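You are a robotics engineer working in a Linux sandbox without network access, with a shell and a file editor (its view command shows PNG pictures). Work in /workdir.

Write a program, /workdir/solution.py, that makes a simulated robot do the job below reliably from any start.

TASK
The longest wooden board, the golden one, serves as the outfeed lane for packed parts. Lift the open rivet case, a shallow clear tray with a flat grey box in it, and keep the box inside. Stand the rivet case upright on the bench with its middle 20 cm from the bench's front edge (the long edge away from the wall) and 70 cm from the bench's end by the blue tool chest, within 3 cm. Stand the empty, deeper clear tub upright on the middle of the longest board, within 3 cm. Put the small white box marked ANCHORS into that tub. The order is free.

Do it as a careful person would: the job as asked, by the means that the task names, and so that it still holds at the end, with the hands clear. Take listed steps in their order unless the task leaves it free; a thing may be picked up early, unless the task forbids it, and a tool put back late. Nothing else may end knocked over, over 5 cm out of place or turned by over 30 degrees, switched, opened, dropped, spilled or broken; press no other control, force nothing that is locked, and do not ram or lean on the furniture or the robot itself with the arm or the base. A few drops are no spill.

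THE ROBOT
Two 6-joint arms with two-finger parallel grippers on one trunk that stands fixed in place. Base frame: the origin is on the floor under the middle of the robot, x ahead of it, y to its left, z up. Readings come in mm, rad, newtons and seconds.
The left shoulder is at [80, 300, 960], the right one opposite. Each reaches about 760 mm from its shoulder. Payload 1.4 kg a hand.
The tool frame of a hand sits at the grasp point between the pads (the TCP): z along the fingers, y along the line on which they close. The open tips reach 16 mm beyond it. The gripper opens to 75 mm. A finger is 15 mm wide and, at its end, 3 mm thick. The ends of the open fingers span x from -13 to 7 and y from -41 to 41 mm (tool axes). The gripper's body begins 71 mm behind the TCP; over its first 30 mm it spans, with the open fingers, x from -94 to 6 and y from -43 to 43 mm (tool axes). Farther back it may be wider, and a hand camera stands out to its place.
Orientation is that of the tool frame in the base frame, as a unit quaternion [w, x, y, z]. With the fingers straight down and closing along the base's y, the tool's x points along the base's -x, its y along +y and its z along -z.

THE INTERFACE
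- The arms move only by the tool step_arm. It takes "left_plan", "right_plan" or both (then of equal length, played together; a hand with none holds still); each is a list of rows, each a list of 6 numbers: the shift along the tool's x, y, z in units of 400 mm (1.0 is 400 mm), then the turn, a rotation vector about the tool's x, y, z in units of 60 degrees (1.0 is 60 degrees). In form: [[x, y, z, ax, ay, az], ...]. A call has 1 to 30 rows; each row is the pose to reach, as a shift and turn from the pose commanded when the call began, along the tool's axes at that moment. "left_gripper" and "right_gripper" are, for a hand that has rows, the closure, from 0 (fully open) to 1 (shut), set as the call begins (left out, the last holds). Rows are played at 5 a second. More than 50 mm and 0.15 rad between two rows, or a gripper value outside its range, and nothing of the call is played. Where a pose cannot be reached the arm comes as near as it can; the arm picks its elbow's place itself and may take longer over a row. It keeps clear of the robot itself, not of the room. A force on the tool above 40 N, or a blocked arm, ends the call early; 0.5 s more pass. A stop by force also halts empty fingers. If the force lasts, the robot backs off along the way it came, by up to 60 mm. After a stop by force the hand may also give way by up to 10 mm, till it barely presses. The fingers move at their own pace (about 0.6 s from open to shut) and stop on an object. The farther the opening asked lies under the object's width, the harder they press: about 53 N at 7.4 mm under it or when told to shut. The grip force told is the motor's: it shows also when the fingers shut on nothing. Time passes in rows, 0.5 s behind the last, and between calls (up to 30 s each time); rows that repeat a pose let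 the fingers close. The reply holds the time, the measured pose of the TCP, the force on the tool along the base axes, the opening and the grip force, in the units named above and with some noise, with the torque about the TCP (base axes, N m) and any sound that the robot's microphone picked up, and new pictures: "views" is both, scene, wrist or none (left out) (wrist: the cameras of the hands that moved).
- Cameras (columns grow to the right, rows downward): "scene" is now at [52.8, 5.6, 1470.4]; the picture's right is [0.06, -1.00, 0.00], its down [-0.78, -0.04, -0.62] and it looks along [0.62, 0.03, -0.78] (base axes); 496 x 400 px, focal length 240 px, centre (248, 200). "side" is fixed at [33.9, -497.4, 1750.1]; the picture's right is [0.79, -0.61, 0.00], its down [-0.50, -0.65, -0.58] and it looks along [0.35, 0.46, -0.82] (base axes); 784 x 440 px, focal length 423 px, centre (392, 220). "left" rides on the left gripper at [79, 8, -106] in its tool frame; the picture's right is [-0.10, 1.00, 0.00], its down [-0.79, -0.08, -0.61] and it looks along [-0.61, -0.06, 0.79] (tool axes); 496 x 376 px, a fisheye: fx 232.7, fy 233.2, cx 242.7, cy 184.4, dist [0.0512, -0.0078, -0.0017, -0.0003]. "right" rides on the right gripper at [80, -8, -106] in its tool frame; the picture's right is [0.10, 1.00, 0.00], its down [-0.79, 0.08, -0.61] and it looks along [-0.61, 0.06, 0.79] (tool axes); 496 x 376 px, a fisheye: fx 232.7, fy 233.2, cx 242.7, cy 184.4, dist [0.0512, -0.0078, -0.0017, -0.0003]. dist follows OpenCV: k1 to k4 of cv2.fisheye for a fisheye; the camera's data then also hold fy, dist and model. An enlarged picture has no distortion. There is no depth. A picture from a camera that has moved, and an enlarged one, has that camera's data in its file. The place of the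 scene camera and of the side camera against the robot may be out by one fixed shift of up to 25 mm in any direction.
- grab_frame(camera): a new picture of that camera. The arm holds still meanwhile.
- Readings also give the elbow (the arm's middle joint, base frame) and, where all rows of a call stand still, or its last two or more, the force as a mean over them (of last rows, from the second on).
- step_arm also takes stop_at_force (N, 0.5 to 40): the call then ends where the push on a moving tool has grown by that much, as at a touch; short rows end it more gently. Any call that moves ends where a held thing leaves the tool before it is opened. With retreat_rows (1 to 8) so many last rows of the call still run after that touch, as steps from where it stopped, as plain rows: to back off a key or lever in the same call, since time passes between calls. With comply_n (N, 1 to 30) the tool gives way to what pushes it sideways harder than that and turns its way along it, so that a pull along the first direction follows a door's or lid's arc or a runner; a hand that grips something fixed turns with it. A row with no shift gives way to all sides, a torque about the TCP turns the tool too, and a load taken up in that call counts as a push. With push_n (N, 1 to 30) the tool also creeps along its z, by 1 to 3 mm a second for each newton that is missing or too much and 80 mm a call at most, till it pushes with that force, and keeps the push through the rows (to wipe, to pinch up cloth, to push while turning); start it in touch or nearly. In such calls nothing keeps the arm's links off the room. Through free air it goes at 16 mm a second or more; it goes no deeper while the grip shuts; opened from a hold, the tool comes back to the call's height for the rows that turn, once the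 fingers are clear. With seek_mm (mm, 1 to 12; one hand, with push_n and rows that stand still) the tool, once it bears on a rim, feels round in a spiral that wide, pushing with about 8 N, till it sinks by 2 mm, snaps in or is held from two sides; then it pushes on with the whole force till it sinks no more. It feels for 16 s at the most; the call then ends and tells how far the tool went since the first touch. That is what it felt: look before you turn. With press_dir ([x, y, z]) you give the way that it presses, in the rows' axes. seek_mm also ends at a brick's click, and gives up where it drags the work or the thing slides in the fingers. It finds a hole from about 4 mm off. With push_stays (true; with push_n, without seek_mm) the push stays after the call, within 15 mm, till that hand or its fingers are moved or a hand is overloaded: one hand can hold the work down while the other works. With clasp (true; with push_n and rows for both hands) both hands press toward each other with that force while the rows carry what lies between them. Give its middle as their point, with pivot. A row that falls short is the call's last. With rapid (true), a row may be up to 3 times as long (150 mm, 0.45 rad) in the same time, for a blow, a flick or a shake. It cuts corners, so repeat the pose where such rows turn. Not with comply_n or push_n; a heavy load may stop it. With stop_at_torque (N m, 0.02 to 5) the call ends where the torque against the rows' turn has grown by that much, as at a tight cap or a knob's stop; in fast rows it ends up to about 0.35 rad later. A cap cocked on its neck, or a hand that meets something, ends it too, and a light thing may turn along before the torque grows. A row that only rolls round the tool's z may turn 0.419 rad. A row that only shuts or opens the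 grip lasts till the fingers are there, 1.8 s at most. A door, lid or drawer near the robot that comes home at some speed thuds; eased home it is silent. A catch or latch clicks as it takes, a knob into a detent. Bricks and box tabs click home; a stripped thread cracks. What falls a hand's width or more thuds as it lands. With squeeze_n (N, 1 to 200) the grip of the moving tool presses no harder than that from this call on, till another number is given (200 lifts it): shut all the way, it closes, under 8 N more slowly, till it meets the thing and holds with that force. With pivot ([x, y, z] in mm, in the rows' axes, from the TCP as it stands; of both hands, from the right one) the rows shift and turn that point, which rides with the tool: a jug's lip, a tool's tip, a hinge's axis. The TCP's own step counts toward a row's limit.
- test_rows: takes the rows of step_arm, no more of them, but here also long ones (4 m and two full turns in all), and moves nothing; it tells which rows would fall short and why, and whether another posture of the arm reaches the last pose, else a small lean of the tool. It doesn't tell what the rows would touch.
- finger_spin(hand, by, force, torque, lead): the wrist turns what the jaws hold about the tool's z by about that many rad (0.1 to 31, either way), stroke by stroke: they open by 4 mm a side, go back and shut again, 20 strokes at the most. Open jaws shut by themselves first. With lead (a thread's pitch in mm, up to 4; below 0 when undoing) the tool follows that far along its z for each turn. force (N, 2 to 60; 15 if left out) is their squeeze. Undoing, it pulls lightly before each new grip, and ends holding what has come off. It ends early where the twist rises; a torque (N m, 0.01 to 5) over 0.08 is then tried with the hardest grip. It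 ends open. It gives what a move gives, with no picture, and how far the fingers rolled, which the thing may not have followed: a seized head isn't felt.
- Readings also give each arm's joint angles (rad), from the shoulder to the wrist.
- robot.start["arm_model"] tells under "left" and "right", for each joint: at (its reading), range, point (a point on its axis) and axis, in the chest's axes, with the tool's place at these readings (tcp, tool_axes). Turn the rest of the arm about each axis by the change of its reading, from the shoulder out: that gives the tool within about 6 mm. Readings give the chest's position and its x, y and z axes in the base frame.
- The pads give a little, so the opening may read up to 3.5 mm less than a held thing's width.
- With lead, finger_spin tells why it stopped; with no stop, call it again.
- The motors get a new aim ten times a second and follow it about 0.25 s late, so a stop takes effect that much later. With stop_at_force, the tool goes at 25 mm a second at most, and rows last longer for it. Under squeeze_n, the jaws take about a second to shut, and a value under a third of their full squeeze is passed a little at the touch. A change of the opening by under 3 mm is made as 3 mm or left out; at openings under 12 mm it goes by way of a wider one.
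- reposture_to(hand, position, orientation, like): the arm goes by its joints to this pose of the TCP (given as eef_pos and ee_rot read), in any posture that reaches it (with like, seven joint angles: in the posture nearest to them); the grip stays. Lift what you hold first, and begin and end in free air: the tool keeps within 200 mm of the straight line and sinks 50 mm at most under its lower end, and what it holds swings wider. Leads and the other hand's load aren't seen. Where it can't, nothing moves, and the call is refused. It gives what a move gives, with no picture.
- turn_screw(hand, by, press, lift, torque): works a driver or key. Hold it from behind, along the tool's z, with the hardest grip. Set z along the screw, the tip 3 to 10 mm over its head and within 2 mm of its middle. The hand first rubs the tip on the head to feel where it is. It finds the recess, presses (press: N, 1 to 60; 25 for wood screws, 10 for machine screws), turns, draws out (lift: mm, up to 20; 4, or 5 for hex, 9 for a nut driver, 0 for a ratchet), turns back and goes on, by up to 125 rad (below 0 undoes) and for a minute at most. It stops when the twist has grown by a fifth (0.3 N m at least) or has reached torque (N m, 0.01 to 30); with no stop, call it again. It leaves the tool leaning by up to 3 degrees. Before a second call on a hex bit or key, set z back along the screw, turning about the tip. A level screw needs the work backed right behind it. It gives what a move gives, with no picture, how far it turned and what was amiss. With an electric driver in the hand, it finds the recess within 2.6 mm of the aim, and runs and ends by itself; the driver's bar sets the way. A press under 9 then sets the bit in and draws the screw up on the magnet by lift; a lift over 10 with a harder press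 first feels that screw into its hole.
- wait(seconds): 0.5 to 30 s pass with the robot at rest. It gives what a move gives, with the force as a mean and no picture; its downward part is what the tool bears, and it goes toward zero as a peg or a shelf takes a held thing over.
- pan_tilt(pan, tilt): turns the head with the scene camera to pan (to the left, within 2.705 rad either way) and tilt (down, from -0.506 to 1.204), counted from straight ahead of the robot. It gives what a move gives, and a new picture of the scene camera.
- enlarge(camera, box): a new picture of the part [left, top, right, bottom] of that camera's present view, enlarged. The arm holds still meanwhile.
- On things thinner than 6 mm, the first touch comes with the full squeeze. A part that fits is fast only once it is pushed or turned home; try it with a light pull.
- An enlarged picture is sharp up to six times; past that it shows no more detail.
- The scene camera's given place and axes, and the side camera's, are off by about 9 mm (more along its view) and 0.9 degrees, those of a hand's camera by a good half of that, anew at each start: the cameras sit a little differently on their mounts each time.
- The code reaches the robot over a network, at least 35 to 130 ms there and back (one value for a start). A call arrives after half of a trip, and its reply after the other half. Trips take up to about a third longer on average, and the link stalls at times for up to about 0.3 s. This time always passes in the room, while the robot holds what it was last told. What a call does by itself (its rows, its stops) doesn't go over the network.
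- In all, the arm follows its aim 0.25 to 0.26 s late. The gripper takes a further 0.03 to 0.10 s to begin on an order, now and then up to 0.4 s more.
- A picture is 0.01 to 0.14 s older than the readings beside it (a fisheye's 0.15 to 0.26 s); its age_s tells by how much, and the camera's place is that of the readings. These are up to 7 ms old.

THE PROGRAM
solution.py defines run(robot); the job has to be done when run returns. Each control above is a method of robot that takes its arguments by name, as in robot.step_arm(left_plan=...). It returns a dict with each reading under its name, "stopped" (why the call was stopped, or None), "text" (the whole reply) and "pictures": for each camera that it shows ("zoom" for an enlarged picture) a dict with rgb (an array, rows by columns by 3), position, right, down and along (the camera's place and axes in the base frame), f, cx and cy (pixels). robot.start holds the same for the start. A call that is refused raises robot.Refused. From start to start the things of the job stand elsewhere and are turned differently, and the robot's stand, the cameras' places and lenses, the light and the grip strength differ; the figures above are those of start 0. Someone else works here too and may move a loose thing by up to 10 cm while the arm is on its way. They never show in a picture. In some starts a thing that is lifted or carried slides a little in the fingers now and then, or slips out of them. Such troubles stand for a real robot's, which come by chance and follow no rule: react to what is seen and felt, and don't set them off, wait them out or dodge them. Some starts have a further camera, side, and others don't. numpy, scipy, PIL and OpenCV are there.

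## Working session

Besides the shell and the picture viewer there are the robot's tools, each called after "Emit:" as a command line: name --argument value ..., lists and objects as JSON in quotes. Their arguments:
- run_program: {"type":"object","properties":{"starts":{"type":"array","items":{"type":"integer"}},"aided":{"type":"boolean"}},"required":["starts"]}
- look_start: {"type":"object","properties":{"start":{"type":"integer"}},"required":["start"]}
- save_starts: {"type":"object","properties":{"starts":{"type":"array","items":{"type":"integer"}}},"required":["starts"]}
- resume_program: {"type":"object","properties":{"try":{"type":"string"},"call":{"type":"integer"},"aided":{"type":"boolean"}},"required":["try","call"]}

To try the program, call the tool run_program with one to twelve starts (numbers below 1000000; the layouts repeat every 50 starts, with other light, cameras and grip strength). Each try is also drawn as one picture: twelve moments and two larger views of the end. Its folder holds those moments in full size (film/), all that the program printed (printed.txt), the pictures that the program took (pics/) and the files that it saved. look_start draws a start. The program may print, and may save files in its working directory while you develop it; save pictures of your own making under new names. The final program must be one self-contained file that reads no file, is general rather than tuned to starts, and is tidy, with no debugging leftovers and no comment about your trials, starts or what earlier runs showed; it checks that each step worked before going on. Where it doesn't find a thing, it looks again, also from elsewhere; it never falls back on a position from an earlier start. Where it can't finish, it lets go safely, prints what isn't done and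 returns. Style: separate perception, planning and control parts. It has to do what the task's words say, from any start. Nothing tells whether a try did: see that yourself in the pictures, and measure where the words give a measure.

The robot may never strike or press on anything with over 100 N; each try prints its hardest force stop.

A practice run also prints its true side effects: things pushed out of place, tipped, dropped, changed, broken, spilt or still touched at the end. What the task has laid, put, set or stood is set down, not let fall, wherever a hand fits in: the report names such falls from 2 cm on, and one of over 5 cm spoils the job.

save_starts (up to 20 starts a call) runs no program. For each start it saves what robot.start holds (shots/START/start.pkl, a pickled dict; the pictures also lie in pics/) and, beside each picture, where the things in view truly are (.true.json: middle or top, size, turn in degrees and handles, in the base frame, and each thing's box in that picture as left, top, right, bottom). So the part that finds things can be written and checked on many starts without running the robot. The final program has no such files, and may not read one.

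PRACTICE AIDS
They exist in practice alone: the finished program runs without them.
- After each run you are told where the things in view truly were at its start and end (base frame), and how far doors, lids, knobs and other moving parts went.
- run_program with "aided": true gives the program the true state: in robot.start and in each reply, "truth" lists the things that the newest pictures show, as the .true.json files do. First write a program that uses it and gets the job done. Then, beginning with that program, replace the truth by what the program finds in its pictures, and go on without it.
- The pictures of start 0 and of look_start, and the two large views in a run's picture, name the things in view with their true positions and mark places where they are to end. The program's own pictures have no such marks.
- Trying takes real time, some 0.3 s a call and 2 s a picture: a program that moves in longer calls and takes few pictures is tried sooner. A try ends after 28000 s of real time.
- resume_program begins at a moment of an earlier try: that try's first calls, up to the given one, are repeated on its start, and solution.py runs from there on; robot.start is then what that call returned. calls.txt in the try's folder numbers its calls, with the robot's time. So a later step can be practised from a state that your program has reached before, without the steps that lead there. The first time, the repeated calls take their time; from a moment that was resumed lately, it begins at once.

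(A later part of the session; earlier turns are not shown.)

```bash
cd /workdir && cat src/c_gbench.py src/d_locate.py src/d_things.py src/e_fingers.py
```

```text
def first_drop(chart, image, slopes, half, least):
    """Going along a chart's x: the first line across which it drops, as a point on it and its slope, or None."""
    rows, columns = image.shape
    valid = cv2.erode(chart.valid.astype(np.uint8), np.ones((9, 9), np.uint8)).astype(np.float32)
    kernel = np.r_[np.ones(half), 0, -np.ones(half)] / half
    drops = []
    for slope in slopes:
        shear = np.array([[1, slope, -slope * (rows - 1) / 2], [0, 1, 0]])
        seen, values = (cv2.warpAffine(layer, shear, (columns, rows), flags=cv2.INTER_LINEAR | cv2.WARP_INVERSE_MAP)
                        for layer in (valid, image))
        profile = np.ma.median(np.ma.array(values, mask=seen < 0.99), 0).filled(0)
        drops.append(np.nan_to_num(np.correlate(np.where(seen.mean(0) > 0.3, profile, np.nan), kernel, "valid")))
    drops = np.array(drops)
    if drops.max() < least:
        return None
    first = int(np.argmax(drops.max(0) >= least))
    near = drops[:, first:first + 2 * half]
    index, column = np.unravel_index(near.argmax(), near.shape)
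    return chart.points[rows // 2, first + column + half], slopes[index]


def find_front_edge(view, board):
    """A frame on the bench's front edge (x toward the wall): there the speckled top gives way to a smooth face."""
    chart = Chart(view, flat_pose(*board[:3, 3], np.pi), (BOARD.width / 2, -450), (450, 300), 1.0)
    light = chart.draw(Tones.of(view, 0.5).light)
    grain = np.abs(cv2.GaussianBlur(light, (0, 0), 0.7, sigmaY=1) - cv2.GaussianBlur(light, (0, 0), 0.7, sigmaY=3))
    line = first_drop(chart, np.log(cv2.blur(grain, (1, 15)) + 1e-3), np.radians(np.arange(-6, 6.1, 0.25)), 8, 0.55)
    return line and flat_pose(*line[0], -np.arctan(line[1]))


def find_bench_end(view, front):
    """The point where the front edge meets the end by the blue tool chest, and the way along the edge to it."""
    tones = Tones.of(view, 0.5)
    count, _, stats, middles = cv2.connectedComponentsWithStats((blur(tones.blue, 4) > 0.15).astype(np.uint8))
    if count < 2 or stats[1:, cv2.CC_STAT_AREA].max() < 1200:
        return None
    side = np.sign(view.rays(middles[1 + stats[1:, cv2.CC_STAT_AREA].argmax()]) @ front[:3, 1])
    chart = Chart(view, front @ flat_pose(180, 0, 0, side * np.pi / 2), (200, -150), (1600, 150), 2.0)
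    warmth = chart.draw(view.rgb[..., 0].astype(np.float32) - view.rgb[..., 2])
    usual = np.maximum(cv2.dilate(blur(warmth, 3), np.ones((1, 41), np.uint8)), 10)
    line = first_drop(chart, warmth / usual, [0.0], 6, 0.35)
    return line and (apply(front, apply(inverse(front), line[0]) * [0, 1, 0]), side * front[:3, 1])


@dataclass
class Bench:
    """front: a frame on the top's front edge, x toward the wall; corner: its end by the chest; outward: the way there."""
    front: np.ndarray
    corner: np.ndarray
    outward: np.ndarray
    board: Thing

    @property
    def z(self):
        return self.front[2, 3]

    def depth(self, points):
        """How far behind the front edge the points lie."""
        return apply(inverse(self.front), points)[..., 0]

    def spot(self, from_front, from_end):
        return self.corner + from_front * self.front[:3, 0] - from_end * self.outward

    @property
    def strip(self):
        """The depth of the working strip, which ends behind the board."""
        return self.depth(self.board.vertices).max() + 10

    def level(self, points):
        """The height of the wood under the points."""
        return self.z + BOARD.height * self.board.spans(points)


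@dataclass
class Backdrop:
    """What a view shows of the wood.

    strip: the pixels that look onto the working strip; benchlike: those of the bench's colour; bare: of these,
    the ones clear of all known things;
    grey: from 0 on bare bench or board to 1 where a white, grey or clear thing stands before them."""
    tones: Tones
    strip: np.ndarray
    benchlike: np.ndarray
    bare: np.ndarray
    grey: np.ndarray

    @cached_property
    def whiteness(self):
        """The brightness (log) in blue, with print smoothed over."""
        return cv2.morphologyEx(self.tones.light + self.tones.blue, cv2.MORPH_CLOSE, np.ones((7, 7), np.uint8))

    @staticmethod
    def of(view, bench, things):
        tones, points = Tones.of(view, 0.7), view.ground(bench.z)
        depth, seen = bench.depth(points), view.valid > 0
        near = np.linalg.norm(points - bench.board.pose[:3, 3], axis=-1) < 800
        board = cover(view, bench.board.vertices, -1)
        strip = seen & (board | (near & (depth > -8) & (depth < bench.strip)))
        free = seen & near & (depth > 4)
        for thing in [bench.board, *things]:
            free &= ~cover(view, thing.vertices, 3)
        wooden = free & strip & (tones.blue < -0.1)
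        blue, green = -0.32, -0.26
        if wooden.sum() > 300:
            blue, green = np.median(tones.blue[wooden]), np.median(tones.green[wooden])
        benchlike = (np.abs(blur(tones.blue, 1.5) - blue) < 0.08) & (np.abs(blur(tones.green, 1.5) - green) < 0.1)
        golden = tones.blue[board & seen & (tones.blue < blue - 0.08)]
        wood = np.where(board, np.percentile(golden, 65) if len(golden) > 200 else blue - 0.18, blue).astype(np.float32)
        grey = np.clip((tones.blue - blur(wood, 0.7)) / (0.04 + 0.2 * np.abs(wood)), 0, 1)
        return Backdrop(tones, strip, benchlike, benchlike & free, grey)


class SpeckleMap:
    """The grain of the bare bench top, by which a hand camera tells where it truly is."""
    SCALE = 0.8
    HALF = 16

    def __init__(self, z, low, high):
        self.z, self.low, self.high = z, np.asarray(low, float), np.asarray(high, float)
        self.grain = self.known = None

    def charted(self, view, backdrop):
        """The fine grain in a view, with the shade taken out."""
        chart = Chart(view, flat_pose(0, 0, self.z, 0), self.low, self.high, self.SCALE)
        mask = cv2.erode((chart.draw(backdrop.bare.astype(np.float32)) > 0.9).astype(np.uint8), np.ones((5, 5), np.uint8))
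        light, weight = chart.draw(backdrop.tones.light), mask.astype(np.float32)
        fine, broad = (blur(light * weight, sigma) / np.maximum(blur(weight, sigma), 1e-3) for sigma in (0.9, 5.0))
        return chart, (fine - broad) * weight, mask > 0

    def add(self, view, backdrop):
        _, grain, mask = self.charted(view, backdrop)
        if self.grain is not None:
            grain, mask = np.where(self.known, self.grain, grain), self.known | mask
        self.grain, self.known = grain, mask

    def share_known(self, points):
        """For each row of points, how many lie on bench that was seen bare."""
        return sample(self.known.astype(np.float32), (points[..., :2] - self.low) / self.SCALE).mean(-1)

    def matches(self, view, backdrop, reach):
        """Pixels of the view and the bench points that look like them."""
        chart, grain, mask = self.charted(view, backdrop)
        half, reach = self.HALF, int(reach / self.SCALE)
        filled = cv2.boxFilter((mask & self.known).astype(np.float32), -1, (2 * half + 1,) * 2, borderType=cv2.BORDER_CONSTANT)
        distance = np.linalg.norm(chart.points[::half, ::half] - view.pose[:3, 3], axis=-1)
        coarseness = distance ** 2 / (view.f * max(view.pose[2, 3] - self.z, 1))
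        rows, columns = np.nonzero((filled[::half, ::half] > 0.7) & (coarseness < 5))
        order = np.argsort(coarseness[rows, columns])[:480]
        order = order[::max(1, len(order) // (80 if reach > 20 else 240))]
        padded = np.pad(self.grain, reach + half)
        pixels, points = [], []
        for row, column in zip(rows[order] * half, columns[order] * half):
            patch = grain[max(row - half, 0):row + half + 1, max(column - half, 0):column + half + 1]
            if patch.shape != (2 * half + 1,) * 2:
                continue
            window = padded[row:row + 2 * (reach + half) + 1, column:column + 2 * (reach + half) + 1]
            energy = cv2.matchTemplate(window ** 2, np.ones_like(patch), cv2.TM_CCORR)
            score = cv2.matchTemplate(window, patch, cv2.TM_CCORR) / (np.sqrt(np.abs(energy) + 0.05) * norm(patch) + 1e-9)
            _, best, _, (u, v) = cv2.minMaxLoc(score)
            if best < 0.35 or min(u, v) == 0 or max(u, v) == 2 * reach:
                continue
            fine = [0.5 * (a - b) / min(a - 2 * best + b, -1e-6)
                    for a, b in (score[v, [u - 1, u + 1]], score[[v - 1, v + 1], u])]
            pixels.append(chart.pixels[row, column])
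            points.append(chart.points[row, column] + np.r_[(np.array([u, v]) + fine - reach) * self.SCALE, 0])
        return np.reshape(pixels, (-1, 2)).astype(float), np.reshape(points, (-1, 3))

    def resect(self, view, pixels, points, slack, doubt):
        """The camera pose that most matches agree with, and how many do."""
        if len(pixels) < 10:
            return view.pose, 0
        flat = view.on_plane(pixels, self.z)[:, :2]
        _, agree = cv2.findHomography(flat, points[:, :2], cv2.RANSAC, slack, maxIters=5000, confidence=0.999)
        if agree is None or agree.sum() < 8:
            return view.pose, 0
        agree = agree.ravel() > 0

        def misses(values):
            moved = replace(view, pose=nudged(view.pose, values * doubt))
            return np.r_[(moved.project(points[agree]) - pixels[agree]).ravel(), values]

        result = least_squares(misses, np.zeros(6), loss="soft_l1", f_scale=0.7)
        close = np.hypot(*result.fun[:-6].reshape(-1, 2).T) < 2 * slack
        return nudged(view.pose, result.x * doubt), int(close.sum())

    def locate(self, view, backdrop, likely_near):
        """The true pose of a camera that is thought to be at view.pose, or None."""
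        for reach, lift in [(20, 0)] * likely_near + [(45, 0), (45, -12), (45, 12), (45, -24), (45, 24)]:
            doubt = reach * np.array([0.3, 0.3, 0.3, 0.0015, 0.0015, 0.0015])
            trial = replace(view, pose=shifted(view.pose, [0, 0, lift]))
            for span, slack in ((reach, 2.0), (7, 1.2), (3, 0.8)):
                pose, count = self.resect(trial, *self.matches(trial, backdrop, span), slack, doubt)
                trial = replace(trial, pose=pose)
                if count < 8:
                    break
            TRACE('locate', lift, count)
            if count >= 20:
                return trial.pose
        return None


def search_outline(view, field, shape, spots, count=3):
    """The few poses, standing on these spots, at which the field is highest inside the outline and lowest outside."""
    spots = spots[sample(field, view.project(spots + [0, 0, shape.height / 2])) > 0.5]
    if len(spots) == 0:
        return []
    sides = [(axis, sign) for axis in (0, 1) for sign in (1, -1)]
    yaws = np.radians(np.arange(0, 180, 7.5))
    scores = np.zeros((len(yaws), len(spots)))
    for row, (axis, sign) in itertools.product(range(len(yaws)), sides):
        axes = turn([0, 0, yaws[row]]).T
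        normal, along = sign * axes[axis], axes[1 - axis]
        middles = spots + normal * shape.half[axis]
        middles[:, 2] += shape.height * ((view.pose[:3, 3] - middles) @ normal < 0)
        edge = middles[:, None] + np.linspace(-0.85, 0.85, 6)[:, None] * along * shape.half[1 - axis]
        inner, outer = (sample(field, view.project(edge + gap * normal)) for gap in (-5, 5))
        scores[row] += (inner - outer).mean(1) / 4
    poses = []
    for _ in range(count):
        row, column = np.unravel_index(scores.argmax(), scores.shape)
        if scores[row, column] > 0.3:
            poses.append(flat_pose(*spots[column], yaws[row]))
        turned = np.abs(np.sin(yaws - yaws[row])) > 0.35
        scores *= turned[:, None] | (np.linalg.norm(spots - spots[column], axis=1) > 15)
    return poses


def clear_of(view, backdrop, things):
    """The view, cut down to the working strip less these things."""
    valid = backdrop.strip.copy()
    for thing in things:
        valid &= ~cover(view, thing.vertices, 2)
    return replace(view, valid=valid.astype(np.uint8))


def fit_leaning(view, field, shape, upright, axes):
    """The best fit, near an upright pose, of a shape that leans with its lowest corner on that pose's level."""
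    def refined(pose, reaches):
        fit = fit_outline(view, field, shape, pose, [30, 30, 0, 0.2, 0.2, 0.5], reaches)
        ray = fit.pose[:3, 3] - view.pose[:3, 3]
        return replace(fit, pose=shifted(fit.pose, ray * (upright[2, 3] - Thing(shape, fit.pose).vertices[:, 2].min()) / ray[2]))

    middle = make_pose(None, (0, 0, shape.height / 2))
    yaws = (0, np.pi / 2) if shape.length < 1.3 * shape.width else (0,)
    fits = [Fit(nudged(upright @ middle @ flat_pose(0, 0, 0, yaw), np.r_[0, 0, 0, lean * axis]) @ inverse(middle), 0, 0)
            for yaw in yaws for axis in axes for lean in (0.28, -0.28)]
    for reaches, kept in (((16, 10), 4), ((8, 5), 2), ((3, 3), 1)):
        fits = sorted((refined(fit.pose, reaches) for fit in fits), key=lambda fit: -fit.support)[:kept]
    return fits[0]


def glow(view, backdrop, points):
    """How much brighter than the bench the patch round these points is; a white box stands out by 0.4 or more."""
    patch = cover(view, points) & (view.valid > 0)
    around = cover(view, points, 90) & backdrop.bare
    if not (patch.any() and around.any()):
        return 0.0
    return np.percentile(backdrop.whiteness[patch], 65) - np.median(backdrop.whiteness[around])


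def has_left(view, backdrop, thing):
    """Whether what should be under the thing shows in its place."""
    inside = cover(view, thing.vertices, -2) & backdrop.strip
    under = blur(backdrop.grey, 1.0) < 0.3
    if thing.shape is BOARD:
        under = cv2.morphologyEx(backdrop.benchlike.astype(np.uint8), cv2.MORPH_OPEN, np.ones((7, 7), np.uint8))
    if inside.sum() > 150 and under[inside].mean() > 0.05: TRACE('left?', thing.shape.name, under[inside].mean())
    return inside.sum() > 150 and under[inside].mean() > 0.15


def find_content(view, backdrop, holder, shape):
    """The opaque box that stands in a clear holder, or None."""
    top = holder.pose @ flat_pose(0, 0, holder.shape.wall + shape.height, 0)
    lid = replace(shape, height=0.1)
    middle = apply(top, lid.vertices() * 0.6)
    patch = cover(view, middle) & backdrop.strip
    if not (patch.any() and backdrop.bare.any()):
        return None
    greyness = np.median(backdrop.tones.blue[patch]) - np.median(backdrop.tones.blue[backdrop.bare])
    TRACE('content', shape.name, greyness, glow(view, backdrop, middle))
    if glow(view, backdrop, middle) < 0.3 if shape is BOX else greyness < 0.22:
        return None
    fits = [fit_outline(view, backdrop.whiteness, lid, top @ flat_pose(0, 0, 0, yaw), [5, 5, 0, 0, 0, 0.15], least=0.08)
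            for yaw in ((0, np.pi / 2) if shape.length < holder.shape.width else (0,))]
    best = max(fits, key=lambda fit: fit.support)
    TRACE('lid', best.support, difference(best.pose, top))
    return Thing(shape, (best.pose if best.support > 0.4 else top) @ flat_pose(0, 0, -shape.height, 0))


def find_on_rim(view, backdrop, tub):
    """The white box, if it lies on the tub's rim."""
    region = cover(view, tub.vertices) & backdrop.strip
    if not region.any():
        return None
    white = np.clip((backdrop.whiteness - np.percentile(backdrop.whiteness[region], 90) + 0.4) / 0.25, 0, 1)
    spots = apply(tub.pose, lattice((*-TUB.half, TUB.height), (*TUB.half, TUB.height), 4))
    fits = [fit_outline(view, backdrop.whiteness, BOX, pose, ON_PLANE, (8, 4, 2, 2), 0.2, 0.3)
            for pose in search_outline(view, blur(white, 1.5), BOX, spots)]
    for fit in sorted(fits, key=lambda fit: -fit.support):
        box = Thing(BOX, fit.pose)
        TRACE('rim', fit.support, tub.spans(box.middle, 2))
        if fit.support > 0.52 and fit.seen > 0.8 and tub.spans(box.middle, 2) and glow(view, backdrop, box.top) > 0.35:
            return box
    return None


class Finder:
    """Finds the case, the tub and the two boxes in a view: first those that stand clear, then the rest."""

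    def __init__(self, view, bench, known):
        self.view, self.bench, self.things = view, bench, dict(known)
        self.backdrop = Backdrop.of(view, bench, known.values())
        self.spots = Chart(view, bench.front, (8, -900), (bench.strip + 90, 900), 4).points.reshape(-1, 3)
        self.spots[:, 2] = bench.level(self.spots)

    def guess(self, *shapes):
        return [Thing(shape, pose) for shape in shapes if shape.name not in self.things
                for pose in search_outline(self.view, blur(self.backdrop.grey, 1.5), shape, self.spots)]

    def is_new(self, thing):
        return thing.shape.name not in self.things and not any(thing.overlaps(other) for other in self.things.values())

    def upright_fit(self, view, guess):
        fit = fit_outline(view, self.backdrop.grey, guess.shape, guess.pose, ON_PLANE)
        over_board = self.bench.board.spans(apply(fit.pose, skin_points(guess.shape)), -4).any()
        return replace(fit, support=fit.support - 0.25 * (over_board and guess.pose[2, 3] < self.bench.z + 1))

    def any_fit(self, view, guess):
        leaning = fit_leaning(view, self.backdrop.grey, guess.shape, guess.pose, self.bench.board.pose[:3, :2].T)
        return max(self.upright_fit(view, guess), replace(leaning, support=leaning.support - 0.15),
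                   key=lambda fit: fit.support)

    def accept(self, guesses, fitter, least):
        view = clear_of(self.view, self.backdrop, self.things.values()) if self.things else self.view
        fits = [(fitter(view, guess), guess.shape) for guess in guesses if self.is_new(guess)]
        for fit, shape in sorted(fits, key=lambda entry: -entry[0].support):
            thing = Thing(shape, fit.pose)
            if fit.support > least and fit.seen > 0.4 and self.is_new(thing):
                TRACE('thing', shape.name, shape.height, fit.support, glow(self.view, self.backdrop, thing.top), np.degrees(np.arccos(min(fit.pose[2, 2], 1))))
                if glow(self.view, self.backdrop, thing.top) > (0.35 if shape.name == BOX.name else -0.3):
                    self.things[shape.name] = thing

    def look_at(self, holder, shape, find, *details):
        if holder.name in self.things and shape.name not in self.things:
            thing = find(self.view, self.backdrop, self.things[holder.name], *details)
            self.things.update({shape.name: thing} if thing else {})

    def find_all(self):
        """The things by name: the known ones, and the others as far as the view shows them."""
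        holders, boxes = self.guess(CASE, TUB), self.guess(BOX, *BOX_ON_A_SIDE)
        self.accept(holders + boxes, self.upright_fit, 0.8)
        self.accept(holders, self.any_fit, 0.55)
        self.look_at(TUB, BOX, find_on_rim)
        self.accept(boxes, self.any_fit, 0.55)
        self.look_at(TUB, BOX, find_content, BOX)
        self.look_at(CASE, RIVETS, find_content, RIVETS)
        self.accept(self.guess(RIVETS), self.any_fit, 0.55)
        return self.things


def find_in_hand(view, backdrop, thing, others, down):
    """The pose of a held thing by its outline; it may have slid down between the fingers."""
    view = clear_of(view, backdrop, others)
    fits = [fit_outline(view, backdrop.grey, thing.shape, shifted(thing.pose, slide * down),
                        [4, 2, 4, 0.01, 0.06, 0.01], (16, 10, 5, 3, 3)) for slide in (0, 8, 16)]
    TRACE('outline', *[np.array([fit.support, fit.seen]) for fit in fits])
    best = max(fits, key=lambda fit: fit.support + 0.1 * (fit is fits[0]))
    return best.pose if best.support > 0.5 else None


def follow_print(first, view, thing):
    """The pose of a held box, from how far the print on its near face has moved since the first view."""
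    eye = apply(inverse(thing.pose), first.pose[:3, 3])[:2] / thing.shape.half
    axis = int(np.argmax(np.abs(eye)))
    normal = np.eye(3)[axis] * np.sign(eye[axis])
    face = thing.pose @ make_pose(np.array([np.cross([0, 0, 1], normal), [0, 0, 1], normal]).T,
                                  normal * thing.shape.half[axis] + [0, 0, thing.shape.height / 2])
    half, cell = np.array([thing.shape.half[1 - axis], thing.shape.height / 2]) - 3, 0.5
    before, after = (np.clip(Tones.of(each).light - Tones.of(each, 4).light, -0.15, 0.15) for each in (first, view))
    label = Chart(first, face, -half, half, cell).draw(before)
    spare = np.array([3, 26])

    def match(pitch, depth):
        frame = face @ make_pose(turn([pitch, 0, 0]), (0, 0, depth))
        window = Chart(view, frame, -half - spare, half + spare, cell).draw(after)
        _, score, _, corner = cv2.minMaxLoc(cv2.matchTemplate(window, label, cv2.TM_CCOEFF_NORMED))
        return score, pitch, depth, frame @ make_pose(None, (*(np.array(corner) * cell - spare), 0))

    best = max(itertools.starmap(match, itertools.product(np.arange(-0.3, 0.31, 0.1), np.arange(-18, 19, 3))),
               key=lambda found: found[0])
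    best = max(itertools.starmap(match, itertools.product(best[1] + np.arange(-0.06, 0.061, 0.02),
                                                          best[2] + np.arange(-2, 2.1, 0.5))), key=lambda found: found[0])
    TRACE('print', *best[:3])
    return best[3] @ inverse(face) @ thing.pose if best[0] > 0.6 else None


def finger_apex(light, near, span):
    """The pixel at the point of a dark finger that rises into the window round near."""
    left, top = np.maximum(np.rint(near - span).astype(int), 0)
    window = light[top:top + 2 * span, left:left + 2 * span]
    low, high = np.percentile(window, [4, 60])
    if high < 1.5 * low:
        return None
    count, labels, stats, _ = cv2.connectedComponentsWithStats((window < (low + high) / 2).astype(np.uint8))
    if count < 2:
        return None
    finger = labels == 1 + stats[1:, cv2.CC_STAT_AREA].argmax()
    widths = finger.sum(1)
    first = int(np.argmax(widths >= 4))
    if first < 2 or first + 30 >= len(widths) or not (8 < widths[first + 8] < 32 and 20 < widths[first + 30] < 60):
        return None
    return np.array([left + np.nonzero(finger[first:first + 6])[1].mean(), top + first])


def camera_mount(view, opening):
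    """Where the camera truly sits in the tool frame, from a view (posed in that frame) of the open fingertips."""
    along = view.pose[:3, 2] * [1, 0, 1] / norm(view.pose[[0, 2], 2])
    axes = np.array([[0, 1, 0], np.cross(along, [0, 1, 0]), along]).T
    square = View(None, make_pose(axes, view.pose[:3, 3]), 1000.0, np.array([500.0, 300.0]), None)
    warp = square.lens @ axes.T @ view.pose[:3, :3] @ np.linalg.inv(view.lens)
    light = cv2.warpPerspective(blur(view.rgb[..., 0].astype(np.float32), 0.7), warp, (1000, 500),
                                flags=cv2.INTER_CUBIC, borderMode=cv2.BORDER_REPLICATE)
    tips = np.array([(FINGER_TIP + [0, opening / 2, 0]) * [1, side, 1] for side in (1, -1)])
    found = [finger_apex(light, near + [0, 15], 115) for near in square.project(tips)]
    if found[0] is None or found[1] is None:
        return None
    doubt = np.array([4, 4, 4, 0.007, 0.007, 0.007])

    def misses(values):
        moved = replace(square, pose=nudged(square.pose, values * doubt))
        return np.r_[(moved.project(tips) - found).ravel(), values]

    result = least_squares(misses, np.zeros(6))
    return nudged(view.pose, result.x * doubt) if result.cost < 15 else None


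def without_hand(view, opening):
    """A view, posed in the tool frame, with the gripper masked out."""
    body = list(itertools.product((-94, 8), (-70, 70), (-71, -90)))
    hidden = cover(view, body, 4)
    for finger in finger_corners(opening):
        for k in range(len(finger) - 1):
            hidden |= cover(view, finger[k:k + 2], 4)
    return replace(view, valid=view.valid * ~hidden)
```

```bash
cd /workdir && cat src/h_kin.py src/i_plan.py
```

```text
# ============================================================================
# Planning
# ============================================================================


def turns_about(axis, angles):
    return Rotation.from_rotvec(np.multiply.outer(angles, axis)).as_matrix()


def wrapped(angle):
    return (angle + np.pi) % (2 * np.pi) - np.pi


class Kinematics:
    """One arm: a swivel, three parallel hinges, and a wrist that swings sideways and rolls."""

    def __init__(self, start, side):
        model = start["arm_model"][side]
        self.joints = [k for k, axis in enumerate(model["axis"]) if norm(axis) > 0.5]
        chest = make_pose(np.array(start["chest axes"]).T, start["chest position"])
        self.rest = np.array(model["at"])[self.joints]
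        self.limits = np.array(model["range"])[self.joints]
        self.points = apply(chest, np.array(model["point"])[self.joints])
        self.axes = np.array([chest[:3, :3] @ model["axis"][k] / norm(model["axis"][k]) for k in self.joints])
        self.tool = chest @ make_pose(Rotation.from_matrix(np.array(model["tool_axes"]).T).as_matrix(), model["tcp"])
        self.base = self.points[0]
        self.wrist = self.points[5] + self.axes[5] * ((self.points[4] - self.points[5]) @ self.axes[5])
        self.outward = np.cross(self.axes[1], [0, 0, 1])

    def forward(self, angles):
        pose = np.eye(4)
        for axis, point, change in zip(self.axes, self.points, angles - self.rest):
            rotation = turn(axis * change)
            pose = pose @ make_pose(rotation, point - rotation @ point)
        return pose @ self.tool

    def in_plane(self, vectors):
        """Vectors of the arm's plane as complex numbers; a hinge's turn adds to their argument."""
        return vectors @ self.outward - 1j * vectors[..., 2]

    def solve(self, poses, zero=np.zeros(6)):
        """Joint readings (the true angles less zero) for a stack of tool poses, and the room (rad) left in the reach."""
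        motion = np.asarray(poses) @ inverse(self.tool)
        wrist = motion[:, :3, :3] @ self.wrist + motion[:, :3, 3] - self.base
        swivel = wrapped(np.arctan2(wrist[:, 1], wrist[:, 0]) - np.arctan2(self.outward[1], self.outward[0]))
        back = turns_about([0, 0, 1], -swivel)
        wrist, rest = np.einsum("nij,nj->ni", back, wrist), back @ motion[:, :3, :3]
        hinge, swing_axis, roll_axis = self.axes[1], self.axes[4], self.axes[5]
        pointing = rest @ roll_axis
        sense = np.sign(hinge @ np.cross(swing_axis, roll_axis))
        swing = sense * (np.arcsin(np.clip(pointing @ hinge, -1, 1)) - np.arcsin(roll_axis @ hinge))
        pitch = np.angle(self.in_plane(pointing) / self.in_plane(roll_axis))
        before, after = hinge @ rest, hinge @ turns_about(swing_axis, swing)
        roll = np.arctan2(np.cross(before, after) @ roll_axis,
                          (before * after).sum(1) - (before @ roll_axis) * (after @ roll_axis))
        shoulder, elbow, knuckle, centre = self.in_plane(np.vstack([self.points[1:4], self.wrist]) - self.base)
        upper, fore = elbow - shoulder, knuckle - elbow
        span = self.in_plane(wrist) - (centre - knuckle) * np.exp(1j * pitch) - shoulder
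        cosine = (abs(span) ** 2 - abs(upper) ** 2 - abs(fore) ** 2) / (2 * abs(upper) * abs(fore))
        bend = np.arccos(np.clip(cosine, -1, 1))
        bending = bend - np.angle(fore / upper)
        lean = np.angle(span / (upper + fore * np.exp(1j * bending)))
        angles = self.rest - zero + np.c_[swivel * self.axes[0, 2], lean, bending, pitch - lean - bending, swing, roll]
        angles[:, [0, 3, 5]] = wrapped(angles[:, [0, 3, 5]])
        room = np.minimum(angles - self.limits[:, 0], self.limits[:, 1] - angles).min(1)
        return angles, np.minimum(room, 0.4 * (bend - zero[2] - 0.3))


def hand_pose(position, heading, tilt):
    """Fingers down, closing across the heading, then leaned so that they point toward the heading."""
    return make_pose(turn([0, 0, heading]) @ turn([0, -tilt, 0]) @ np.diag([-1.0, 1.0, -1.0]), position)


def finger_points(opening):
    corners = finger_corners(opening)
    sections = np.concatenate([corners, (corners[:, :, :2] + corners[:, :, 2:]) / 2], 2)
    return np.concatenate([(1 - share) * sections[:, k] + share * sections[:, k + 1]
                           for k in range(3) for share in np.linspace(0, 1, 6, endpoint=False)], 1).reshape(-1, 3)


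def body_points(side):
    """The underside of the gripper, and the camera on its stalk."""
    camera = np.array([88, 8 if side == "left" else -8, -117])
    stalk = np.linspace([0, 0, -125], camera, 7)[:, None] + lattice((0, -10, -10), (0, 10, 10), 20)
    return np.vstack([lattice((-94, -70, -71), (8, 70, -71), 35), lattice((8, -50, -100), (8, 50, -71), 15),
                      stalk.reshape(-1, 3), camera + lattice((-13, -13, -13), (13, 13, 13), 13)])


CAMERA_CHIN = np.array([[101.0, -18, -104], [101, 18, -104]])


def blocks(thing):
    """A thing as solid boxes: the pose of the middle and the half sizes of each."""
    (x, y), height, wall = thing.shape.half, thing.shape.height, thing.shape.wall
    parts = [((0, 0, height / 2), (x, y, height / 2))]
    if wall:
        parts = [((0, 0, wall / 2), (x, y, wall / 2))]
        parts += [((sign * (x - wall / 2), 0, height / 2), (wall / 2, y, height / 2)) for sign in (1, -1)]
        parts += [((0, sign * (y - wall / 2), height / 2), (x, wall / 2, height / 2)) for sign in (1, -1)]
    return [(thing.pose @ make_pose(None, middle), np.array(half)) for middle, half in parts]


def clearance(poses, points, things):
    """For each pose, how near its points come to the things."""
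    poses = np.asarray(poses)
    cloud = points @ np.swapaxes(poses[..., :3, :3], -1, -2) + poses[..., None, :3, 3]
    nearest = np.full(poses.shape[:-2], np.inf)
    for pose, half in (block for thing in things for block in blocks(thing)):
        beyond = np.abs(apply(inverse(pose), cloud)) - half
        distance = np.linalg.norm(np.maximum(beyond, 0), axis=-1) + np.minimum(beyond.max(-1), 0)
        nearest = np.minimum(nearest, distance.min(-1))
    return nearest


@dataclass
class Grasp:
    """The hand's pose in the thing's frame, the width held, the opening on the way in and out, the height to come from."""
    local: np.ndarray
    width: float
    opening: float
    release: float
    entry: float
    cost: float


def grasps_for(shape):
    """The tub is pinched by a wall; all else is taken across, by its sides."""
    grasps = []
    for quarter, tilt in itertools.product(range(4), np.radians(np.arange(-6, 70, 3))):
        along, across = shape.half[::-1] if quarter % 2 else shape.half
        if shape is TUB:
            holds = [(forward, side * (across - shape.wall / 2), depth, shape.wall, opening, opening,
                      forward / 30 + (27 - depth) / 8 + (opening < 20))
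                     for forward in (0, 12, 24) for side in (1, -1) for depth, opening in ((27, 24), (21, 24), (16, 11))]
        elif 2 * across > FULL_OPENING - 4:
            continue
        elif shape is CASE:
            holds = [(-back, 0, depth, 2 * across, FULL_OPENING, FULL_OPENING, (back / 45) ** 2 + risk)
                     for back, depth, risk in ((0, 20, 0), (15, 20, 0), (30, 20, 0), (45, 20, 0), (55, 20, 5), (55, 15, 11))]
        else:
            holds = [(-back, 0, min(17, shape.height - 5), 2 * across, min(2 * across + spare, FULL_OPENING),
                      2 * across + 3, back / 12 + (across > along) * 0.7 + (spare < 10) * 2)
                     for back in (0, 10, 18) for spare in (20, 6)]
        for forward, sideways, depth, width, opening, release, cost in holds:
            z = shape.height - depth + 16 * np.cos(tilt) + 7 * abs(np.sin(tilt))
            local = flat_pose(0, 0, 0, quarter * np.pi / 2) @ hand_pose((forward, sideways, z), 0, tilt)
            grasps.append(Grasp(local, width, opening, release, depth + 12, cost))
    return grasps


@dataclass
class Goal:
    pose: np.ndarray
    cost: float = 0.0


@dataclass
class Move:
    """One arm takes one thing along a path of the thing's poses, from above its place to above the goal."""
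    arm: object
    thing: Thing
    grasp: Grasp
    goal: np.ndarray
    path: list
    cost: float


def cheapest(moves):
    return min(filter(None, moves), key=lambda move: move.cost, default=None)


class Planner:
    """Finds moves that the arms can reach and that keep the hand and its load clear of everything else."""
    CARRY, MOST_DROP = 14.0, 15.0
    HOVER = make_pose(None, (0, 0, -55))
    YAWS = np.radians(np.arange(0, 360, 10))

    def __init__(self, arms, bench, speckles):
        self.arms, self.bench, self.speckles = arms, bench, speckles
        slab = Thing(Shape("bench", 1000, 4000, 100), bench.front @ make_pose(None, (500, 0, -100)))
        self.fixed = [slab, bench.board]
        self.grasps = {shape: grasps_for(shape) for shape in (CASE, TUB, BOX, RIVETS, *BOX_ON_A_SIDE)}
        self.bodies = {arm.side: body_points(arm.side) for arm in arms}
        self.failed = []

    @staticmethod
    def strain(arm, poses):
        """A cost that grows toward the end of the arm's reach."""
        room = arm.solve(np.reshape(poses, (-1, 4, 4)))[1].reshape(np.shape(poses)[:-2])
        return np.where(room > 0.025, 25 * np.maximum(0.15 - room, 0) + 250 * np.maximum(0.06 - room, 0), np.inf)

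    @staticmethod
    def slant(hands):
        """A cost that grows as the hand leans, for its camera then sees less of the bench."""
        return 0.8 * np.arccos(np.clip(-hands[..., 2, 2], -1, 1)) ** 2

    def hold_strain(self, arm, grasps, poses):
        """For each grasp and each pose of the thing, the strain of holding it there."""
        hands = np.array(poses)[None] @ np.array([grasp.local for grasp in grasps])[:, None]
        cost = np.full(hands.shape[:2], np.inf)
        gap = clearance(hands, CAMERA_CHIN, self.fixed)
        roomy = gap > 5
        if roomy.any():
            cost[roomy] = np.maximum(self.strain(arm, hands[roomy]), self.strain(arm, raised(hands[roomy], 45)))
        return cost + np.maximum(22 - gap, 0) / 12 + self.slant(hands)

    def transfer_costs(self, shape, starts, goals):
        """From each start, a first guess (by reach alone) of what it takes to get to the best of the goals."""
        grasps = [grasp for grasp in self.grasps[shape] if grasp.opening >= 20]
        best = np.full(len(starts), np.inf)
        for arm in self.arms if starts and goals else []:
            ends = (self.hold_strain(arm, grasps, [goal.pose for goal in goals]) + [goal.cost for goal in goals]).min(1)
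            useful = [grasp for grasp, end in zip(grasps, ends) if np.isfinite(end)]
            if useful:
                ends = ends[np.isfinite(ends)] + [grasp.cost for grasp in useful]
                best = np.minimum(best, (self.hold_strain(arm, useful, starts) + ends[:, None]).min(0))
        return best

    def crowding(self, arm, pose, local, opening, close, others):
        """A cost that grows as the hand, on its way down to a thing at this pose, comes near things; some may be close by."""
        poses = [pose @ raised(local, height) for height in (0, 15, 30)]
        fingers = finger_points(opening)
        body = clearance(poses, self.bodies[arm.side], self.fixed + close + others).min()
        aside = clearance(poses, fingers, others).min()
        snug = clearance(poses, fingers, self.fixed + close).min()
        if body < 5 or aside < 4 or snug < 0.5:
            return np.inf
        tight = 2 * (max(8 - body, 0) + max(6 - aside, 0))
        return tight + max(22 - body, 0) / 4 + max(16 - aside, 0) / 5 + max(2.4 - snug, 0) / 2

    def carry_path(self, arm, thing, grasp, goal, obstacles):
        """Poses of the thing that keep low but clear what lies between it and the goal, and the cost of that way.

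        Where the reach allows, there is room to spare over obstacles, in case the thing slides in the fingers."""
        start = flat_pose(*thing.pose[:3, 3], yaw_of(thing.pose))
        floor = min(start[2, 3], goal[2, 3]) + self.CARRY
        line = [start] + straight(start, goal, 18, 0.12)
        line = np.array([shifted(pose, [0, 0, floor - pose[2, 3]]) for pose in line])
        hand = apply(grasp.local, np.vstack([finger_points(grasp.width)[::3], self.bodies[arm.side]]))
        points = np.vstack([skin_points(thing.shape), hand])
        lifts = np.zeros(len(line))
        blocked = np.arange(len(line))
        while len(blocked):
            tried = line[blocked].copy()
            tried[:, 2, 3] += lifts[blocked]
            blocked = blocked[clearance(tried, points, obstacles) < self.CARRY - 1]
            lifts[blocked] += 6
            if lifts.max() > 110:
                return None, np.inf
        steps = np.abs(np.subtract.outer(np.arange(len(line)), np.arange(len(line))))
        climbs = floor + lifts > start[2, 3] + self.CARRY + 6
        options = []
        for spare in (12, 6, 0):
            path = line.copy()
            path[:, 2, 3] += (lifts + spare * climbs - 14 * np.maximum(steps - 1, 0)).max(1)
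            rise = path[:, 2, 3].max() - max(goal[2, 3], start[2, 3])
            cost = 0.5 * self.strain(arm, path @ grasp.local).max() + (12 - spare) / 4 + max(rise - 85, 0) / 10
            options.append((list(path), cost))
        path, cost = min(options, key=lambda option: option[1])
        if clearance(path, points, obstacles).min() < 8:
            return None, np.inf
        return [raised(thing.pose, max(path[0][2, 3] - start[2, 3], self.CARRY))] * bool(thing.leans) + path, cost

    def direct(self, things, name, goals):
        """The best single move that takes the thing to one of the goals, or None."""
        thing = things[name]
        rest = [other for other in things.values() if other is not thing]
        nested = [other for other in rest if other.overlaps(thing)]
        loads = [other for other in nested if other.shape.length < thing.shape.length]
        apart = [other for other in rest if other not in nested]
        obstacles = [other for other in rest if other not in loads]
        grasps, best = self.grasps[thing.shape], None
        for arm in self.arms if goals else []:
            hands = np.array([thing.pose @ grasp.local for grasp in grasps])
            entries = np.array([thing.pose @ raised(grasp.local, grasp.entry) for grasp in grasps])
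            picks = np.max([self.strain(arm, poses) for poses in (hands, entries, entries @ self.HOVER)], 0)
            picks += self.slant(hands)
            for index in np.flatnonzero(np.isfinite(picks)):
                grasp = grasps[index]
                picks[index] += grasp.cost + self.crowding(arm, thing.pose, grasp.local, grasp.opening, [thing] + nested, apart)
                picks[index] += sum(side == arm.side and norm(difference(hands[index], hand)[3:]) < 0.2
                                    for failed, side, hand in self.failed if failed == name)
            usable = np.flatnonzero(np.isfinite(picks))
            if len(usable) == 0:
                continue
            turning = [abs(wrapped(yaw_of(goal.pose) - yaw_of(thing.pose))) for goal in goals]
            costs = self.hold_strain(arm, [grasps[index] for index in usable], [goal.pose for goal in goals])
            costs += picks[usable, None] + [goal.cost + 0.5 * angle for goal, angle in zip(goals, turning)]
            paths_tried = 0
            for flat in np.argsort(costs, None)[:1500]:
                row, column = np.unravel_index(flat, costs.shape)
                grasp, goal, cost = grasps[usable[row]], goals[column].pose, costs[row, column]
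                if cost >= (best.cost if best else np.inf) or paths_tried > 25:
                    break
                around = [other for other in obstacles if other.overlaps(Thing(thing.shape, goal))]
                cost += self.crowding(arm, goal, grasp.local, grasp.release, around,
                                      [other for other in obstacles if other not in around])
                if cost >= (best.cost if best else np.inf):
                    continue
                paths_tried += 1
                path, way = self.carry_path(arm, thing, grasp, goal, self.fixed + obstacles)
                cost += way + 0.5 * self.strain(arm, raised(goal @ grasp.local, grasp.entry) @ self.HOVER)
                if cost < (best.cost if best else np.inf):
                    best = Move(arm, thing, grasp, goal, path, cost)
        return best

    def has_room(self, things, shape, pose, gap):
        """Whether a thing stands firmly on the bench or the board there, with a gap to all else."""
        foot = apply(pose, lattice((*-shape.half, 0), (*shape.half, 0), 25))
        if np.any(np.abs(self.bench.level(foot) - pose[2, 3]) > 1) or self.bench.depth(foot).min() < 15:
            return False
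        others = [other for name, other in things.items() if name != shape.name and not other.overlaps(things[shape.name])]
        others += [self.bench.board] * bool(pose[2, 3] < self.bench.z + 1)
        return clearance(pose, skin_points(shape), others) > gap

    def goals_round(self, things, shape, middle, shortfalls):
        """Upright poses at a spot, or a little short of it where that helps the reach."""
        goals = []
        for short, yaw in itertools.product(shortfalls, self.YAWS):
            pose = flat_pose(*(middle - short * self.bench.front[:3, 0]), yaw_of(self.bench.front) + yaw)
            if self.has_room(things, shape, pose, 8):
                goals.append(Goal(pose, (short / 8) ** 2))
        return goals

    @staticmethod
    def goals_inside(holder, shape):
        """Poses on the holder's floor or, since the fingers widen too much to follow that deep, just above the tub's."""
        z = holder.shape.wall + (Planner.MOST_DROP if holder.shape is TUB else 0)
        return [Goal(holder.pose @ flat_pose(0, 0, z, yaw)) for yaw in (0, np.pi)]

    def release_pose(self, arm, holder, goal, local, opening):
        """The hand's pose for letting go in a holder: as deep as leaves the fingers room to open."""
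        floor = holder.pose[2, 3] + holder.shape.wall
        hands = np.array([raised(goal @ local, floor + drop - goal[2, 3]) for drop in np.arange(self.MOST_DROP + 1)])
        roomy = clearance(hands, finger_points(opening), [holder]) > 1.5
        roomy &= clearance(hands, self.bodies[arm.side], self.fixed + [holder]) > 10
        return hands[np.argmax(roomy) if roomy.any() else -1]

    def stagings(self, things, shape):
        """Free places on the working strip."""
        poses = []
        middle = apply(inverse(self.bench.front), self.bench.board.pose[:3, 3])[1]
        for depth, along in itertools.product(np.arange(70, self.bench.strip - 55, 34), np.arange(-300, 440, 40)):
            spot = apply(self.bench.front, [depth, middle + along, 0])
            spot[2] = self.bench.level(spot)
            for yaw in yaw_of(self.bench.front) + np.radians(np.arange(0, 180, 20)):
                pose = flat_pose(*spot, yaw)
                foot = apply(pose, lattice((*-shape.half - 10, 0), (*shape.half + 10, 0), 25))
                bare = spot[2] > self.bench.z + 1 or self.speckles.share_known(foot) > 0.8
                if bare and self.has_room(things, shape, pose, 20):
                    poses.append(pose)
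        return poses

    @staticmethod
    def after(things, name, pose):
        """The things once one of them, with what lies in it, has gone to a pose."""
        moved = things[name]
        motion = pose @ inverse(moved.pose)
        return {key: Thing(thing.shape, motion @ thing.pose)
                if thing is moved or (thing.overlaps(moved) and thing.shape.length < moved.shape.length) else thing
                for key, thing in things.items()}

    def relay(self, things, name, goals):
        """The first of two moves that take a thing to a goal by way of a free place, costed as both."""
        shape = things[name].shape
        places = self.stagings(things, shape)
        onward = self.transfer_costs(shape, places, goals)
        options = [Goal(place @ flat_pose(0, 0, 0, yaw), cost) for place, cost in zip(places, onward)
                   if np.isfinite(cost) for yaw in (0, np.pi)]
        for _ in range(5):
            first = self.direct(things, name, options)
            if first is None:
                return None
            second = self.direct(self.after(things, name, first.goal), name, goals)
            guess = min(option.cost for option in options if option.pose is first.goal)
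            if second:
                return replace(first, cost=first.cost - guess + second.cost + 3)
            options = [option for option in options if norm(difference(option.pose, first.goal)[:3]) > 45]
        return None

    def deliver(self, things, name):
        """The next move toward a goal: the whole way if that is easy, else the first half."""
        goals = self.goals_for(things, name)
        move = self.direct(things, name, goals)
        return move if move and move.cost < 10 else cheapest([move, self.relay(things, name, goals)])

    def make_way(self, things, name, blockers):
        """A move that sets one of the blockers aside, so that the named thing can be delivered once they are gone."""
        wanted = self.deliver({key: thing for key, thing in things.items() if key not in blockers}, name)
        if wanted is None:
            return None
        hand = apply(wanted.grasp.local, self.bodies[wanted.arm.side][::2])
        points = np.vstack([skin_points(wanted.thing.shape)[::3], hand])
        sweep = [wanted.thing.pose, *wanted.path, wanted.goal]
        moves = []
        for blocker in blockers:
            thing = things[blocker]
            solid = replace(thing.shape, wall=0)
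            if clearance(sweep, points, [Thing(solid, thing.pose)]).min() > 24:
                continue
            places = [place for place in self.stagings(things, thing.shape) if place[2, 3] < self.bench.z + 1
                      and clearance(sweep, points, [Thing(solid, place)]).min() > 28]
            finish = {key: other for key, other in things.items() if key in (TUB.name, BOX.name)}
            onward = self.transfer_costs(thing.shape, places, self.goals_for(finish, blocker))
            moves.append(self.direct(things, blocker, [
                Goal(place @ flat_pose(0, 0, 0, yaw), min(cost, 12) / 2 + norm(place[:3, 3] - thing.pose[:3, 3]) / 200)
                for place, cost in zip(places, onward) for yaw in (0, np.pi)]))
        move = cheapest(moves)
        return move and replace(move, cost=wanted.cost + len(moves) * (move.cost + 1))

    def goals_for(self, things, name):
        if name == CASE.name:
            return self.goals_round(things, CASE, self.bench.spot(CASE_FROM_FRONT, CASE_FROM_END), (0, 7, 14))
        if name == RIVETS.name:
            return self.goals_inside(things[CASE.name], RIVETS)
        middle = apply(self.bench.board.pose, [0, 0, BOARD.height])
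        if name == BOX.name:
            tubs = [things[TUB.name]] if norm(things[TUB.name].pose[:3, 3] - middle) < 30 else []
            tubs = tubs or [Thing(TUB, flat_pose(*middle, yaw)) for yaw in self.YAWS[:18:2]]
            return [goal for tub in tubs for goal in self.goals_inside(tub, things[name].shape)]
        goals = self.goals_round(things, TUB, middle, (0, 7, 14, 20))
        box = things.get(BOX.name)
        if box and not box.overlaps(things[TUB.name]):
            handy = [place for place in self.stagings(things, box.shape) if self.bench.depth(place[:3, 3]) < 80]
            for goal in goals:
                costs = self.transfer_costs(box.shape, [box.pose] + handy[::3], self.goals_inside(Thing(TUB, goal.pose), box.shape))
                goal.cost += min(costs[0], costs.min() + 7, 30)
        return goals

    def next_move(self, things, name):
        moves = [self.deliver(things, name)]
        if moves[0] is None or moves[0].cost > 14:
            loose = {CASE.name: [TUB.name, BOX.name], TUB.name: [BOX.name]}.get(name, [])
            loose = [key for key in loose if key in things]
            moves += [self.make_way(things, name, [key]) for key in loose]
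            if len(loose) > 1 and not any(moves):
                moves.append(self.make_way(things, name, loose))
        return cheapest(moves)
```

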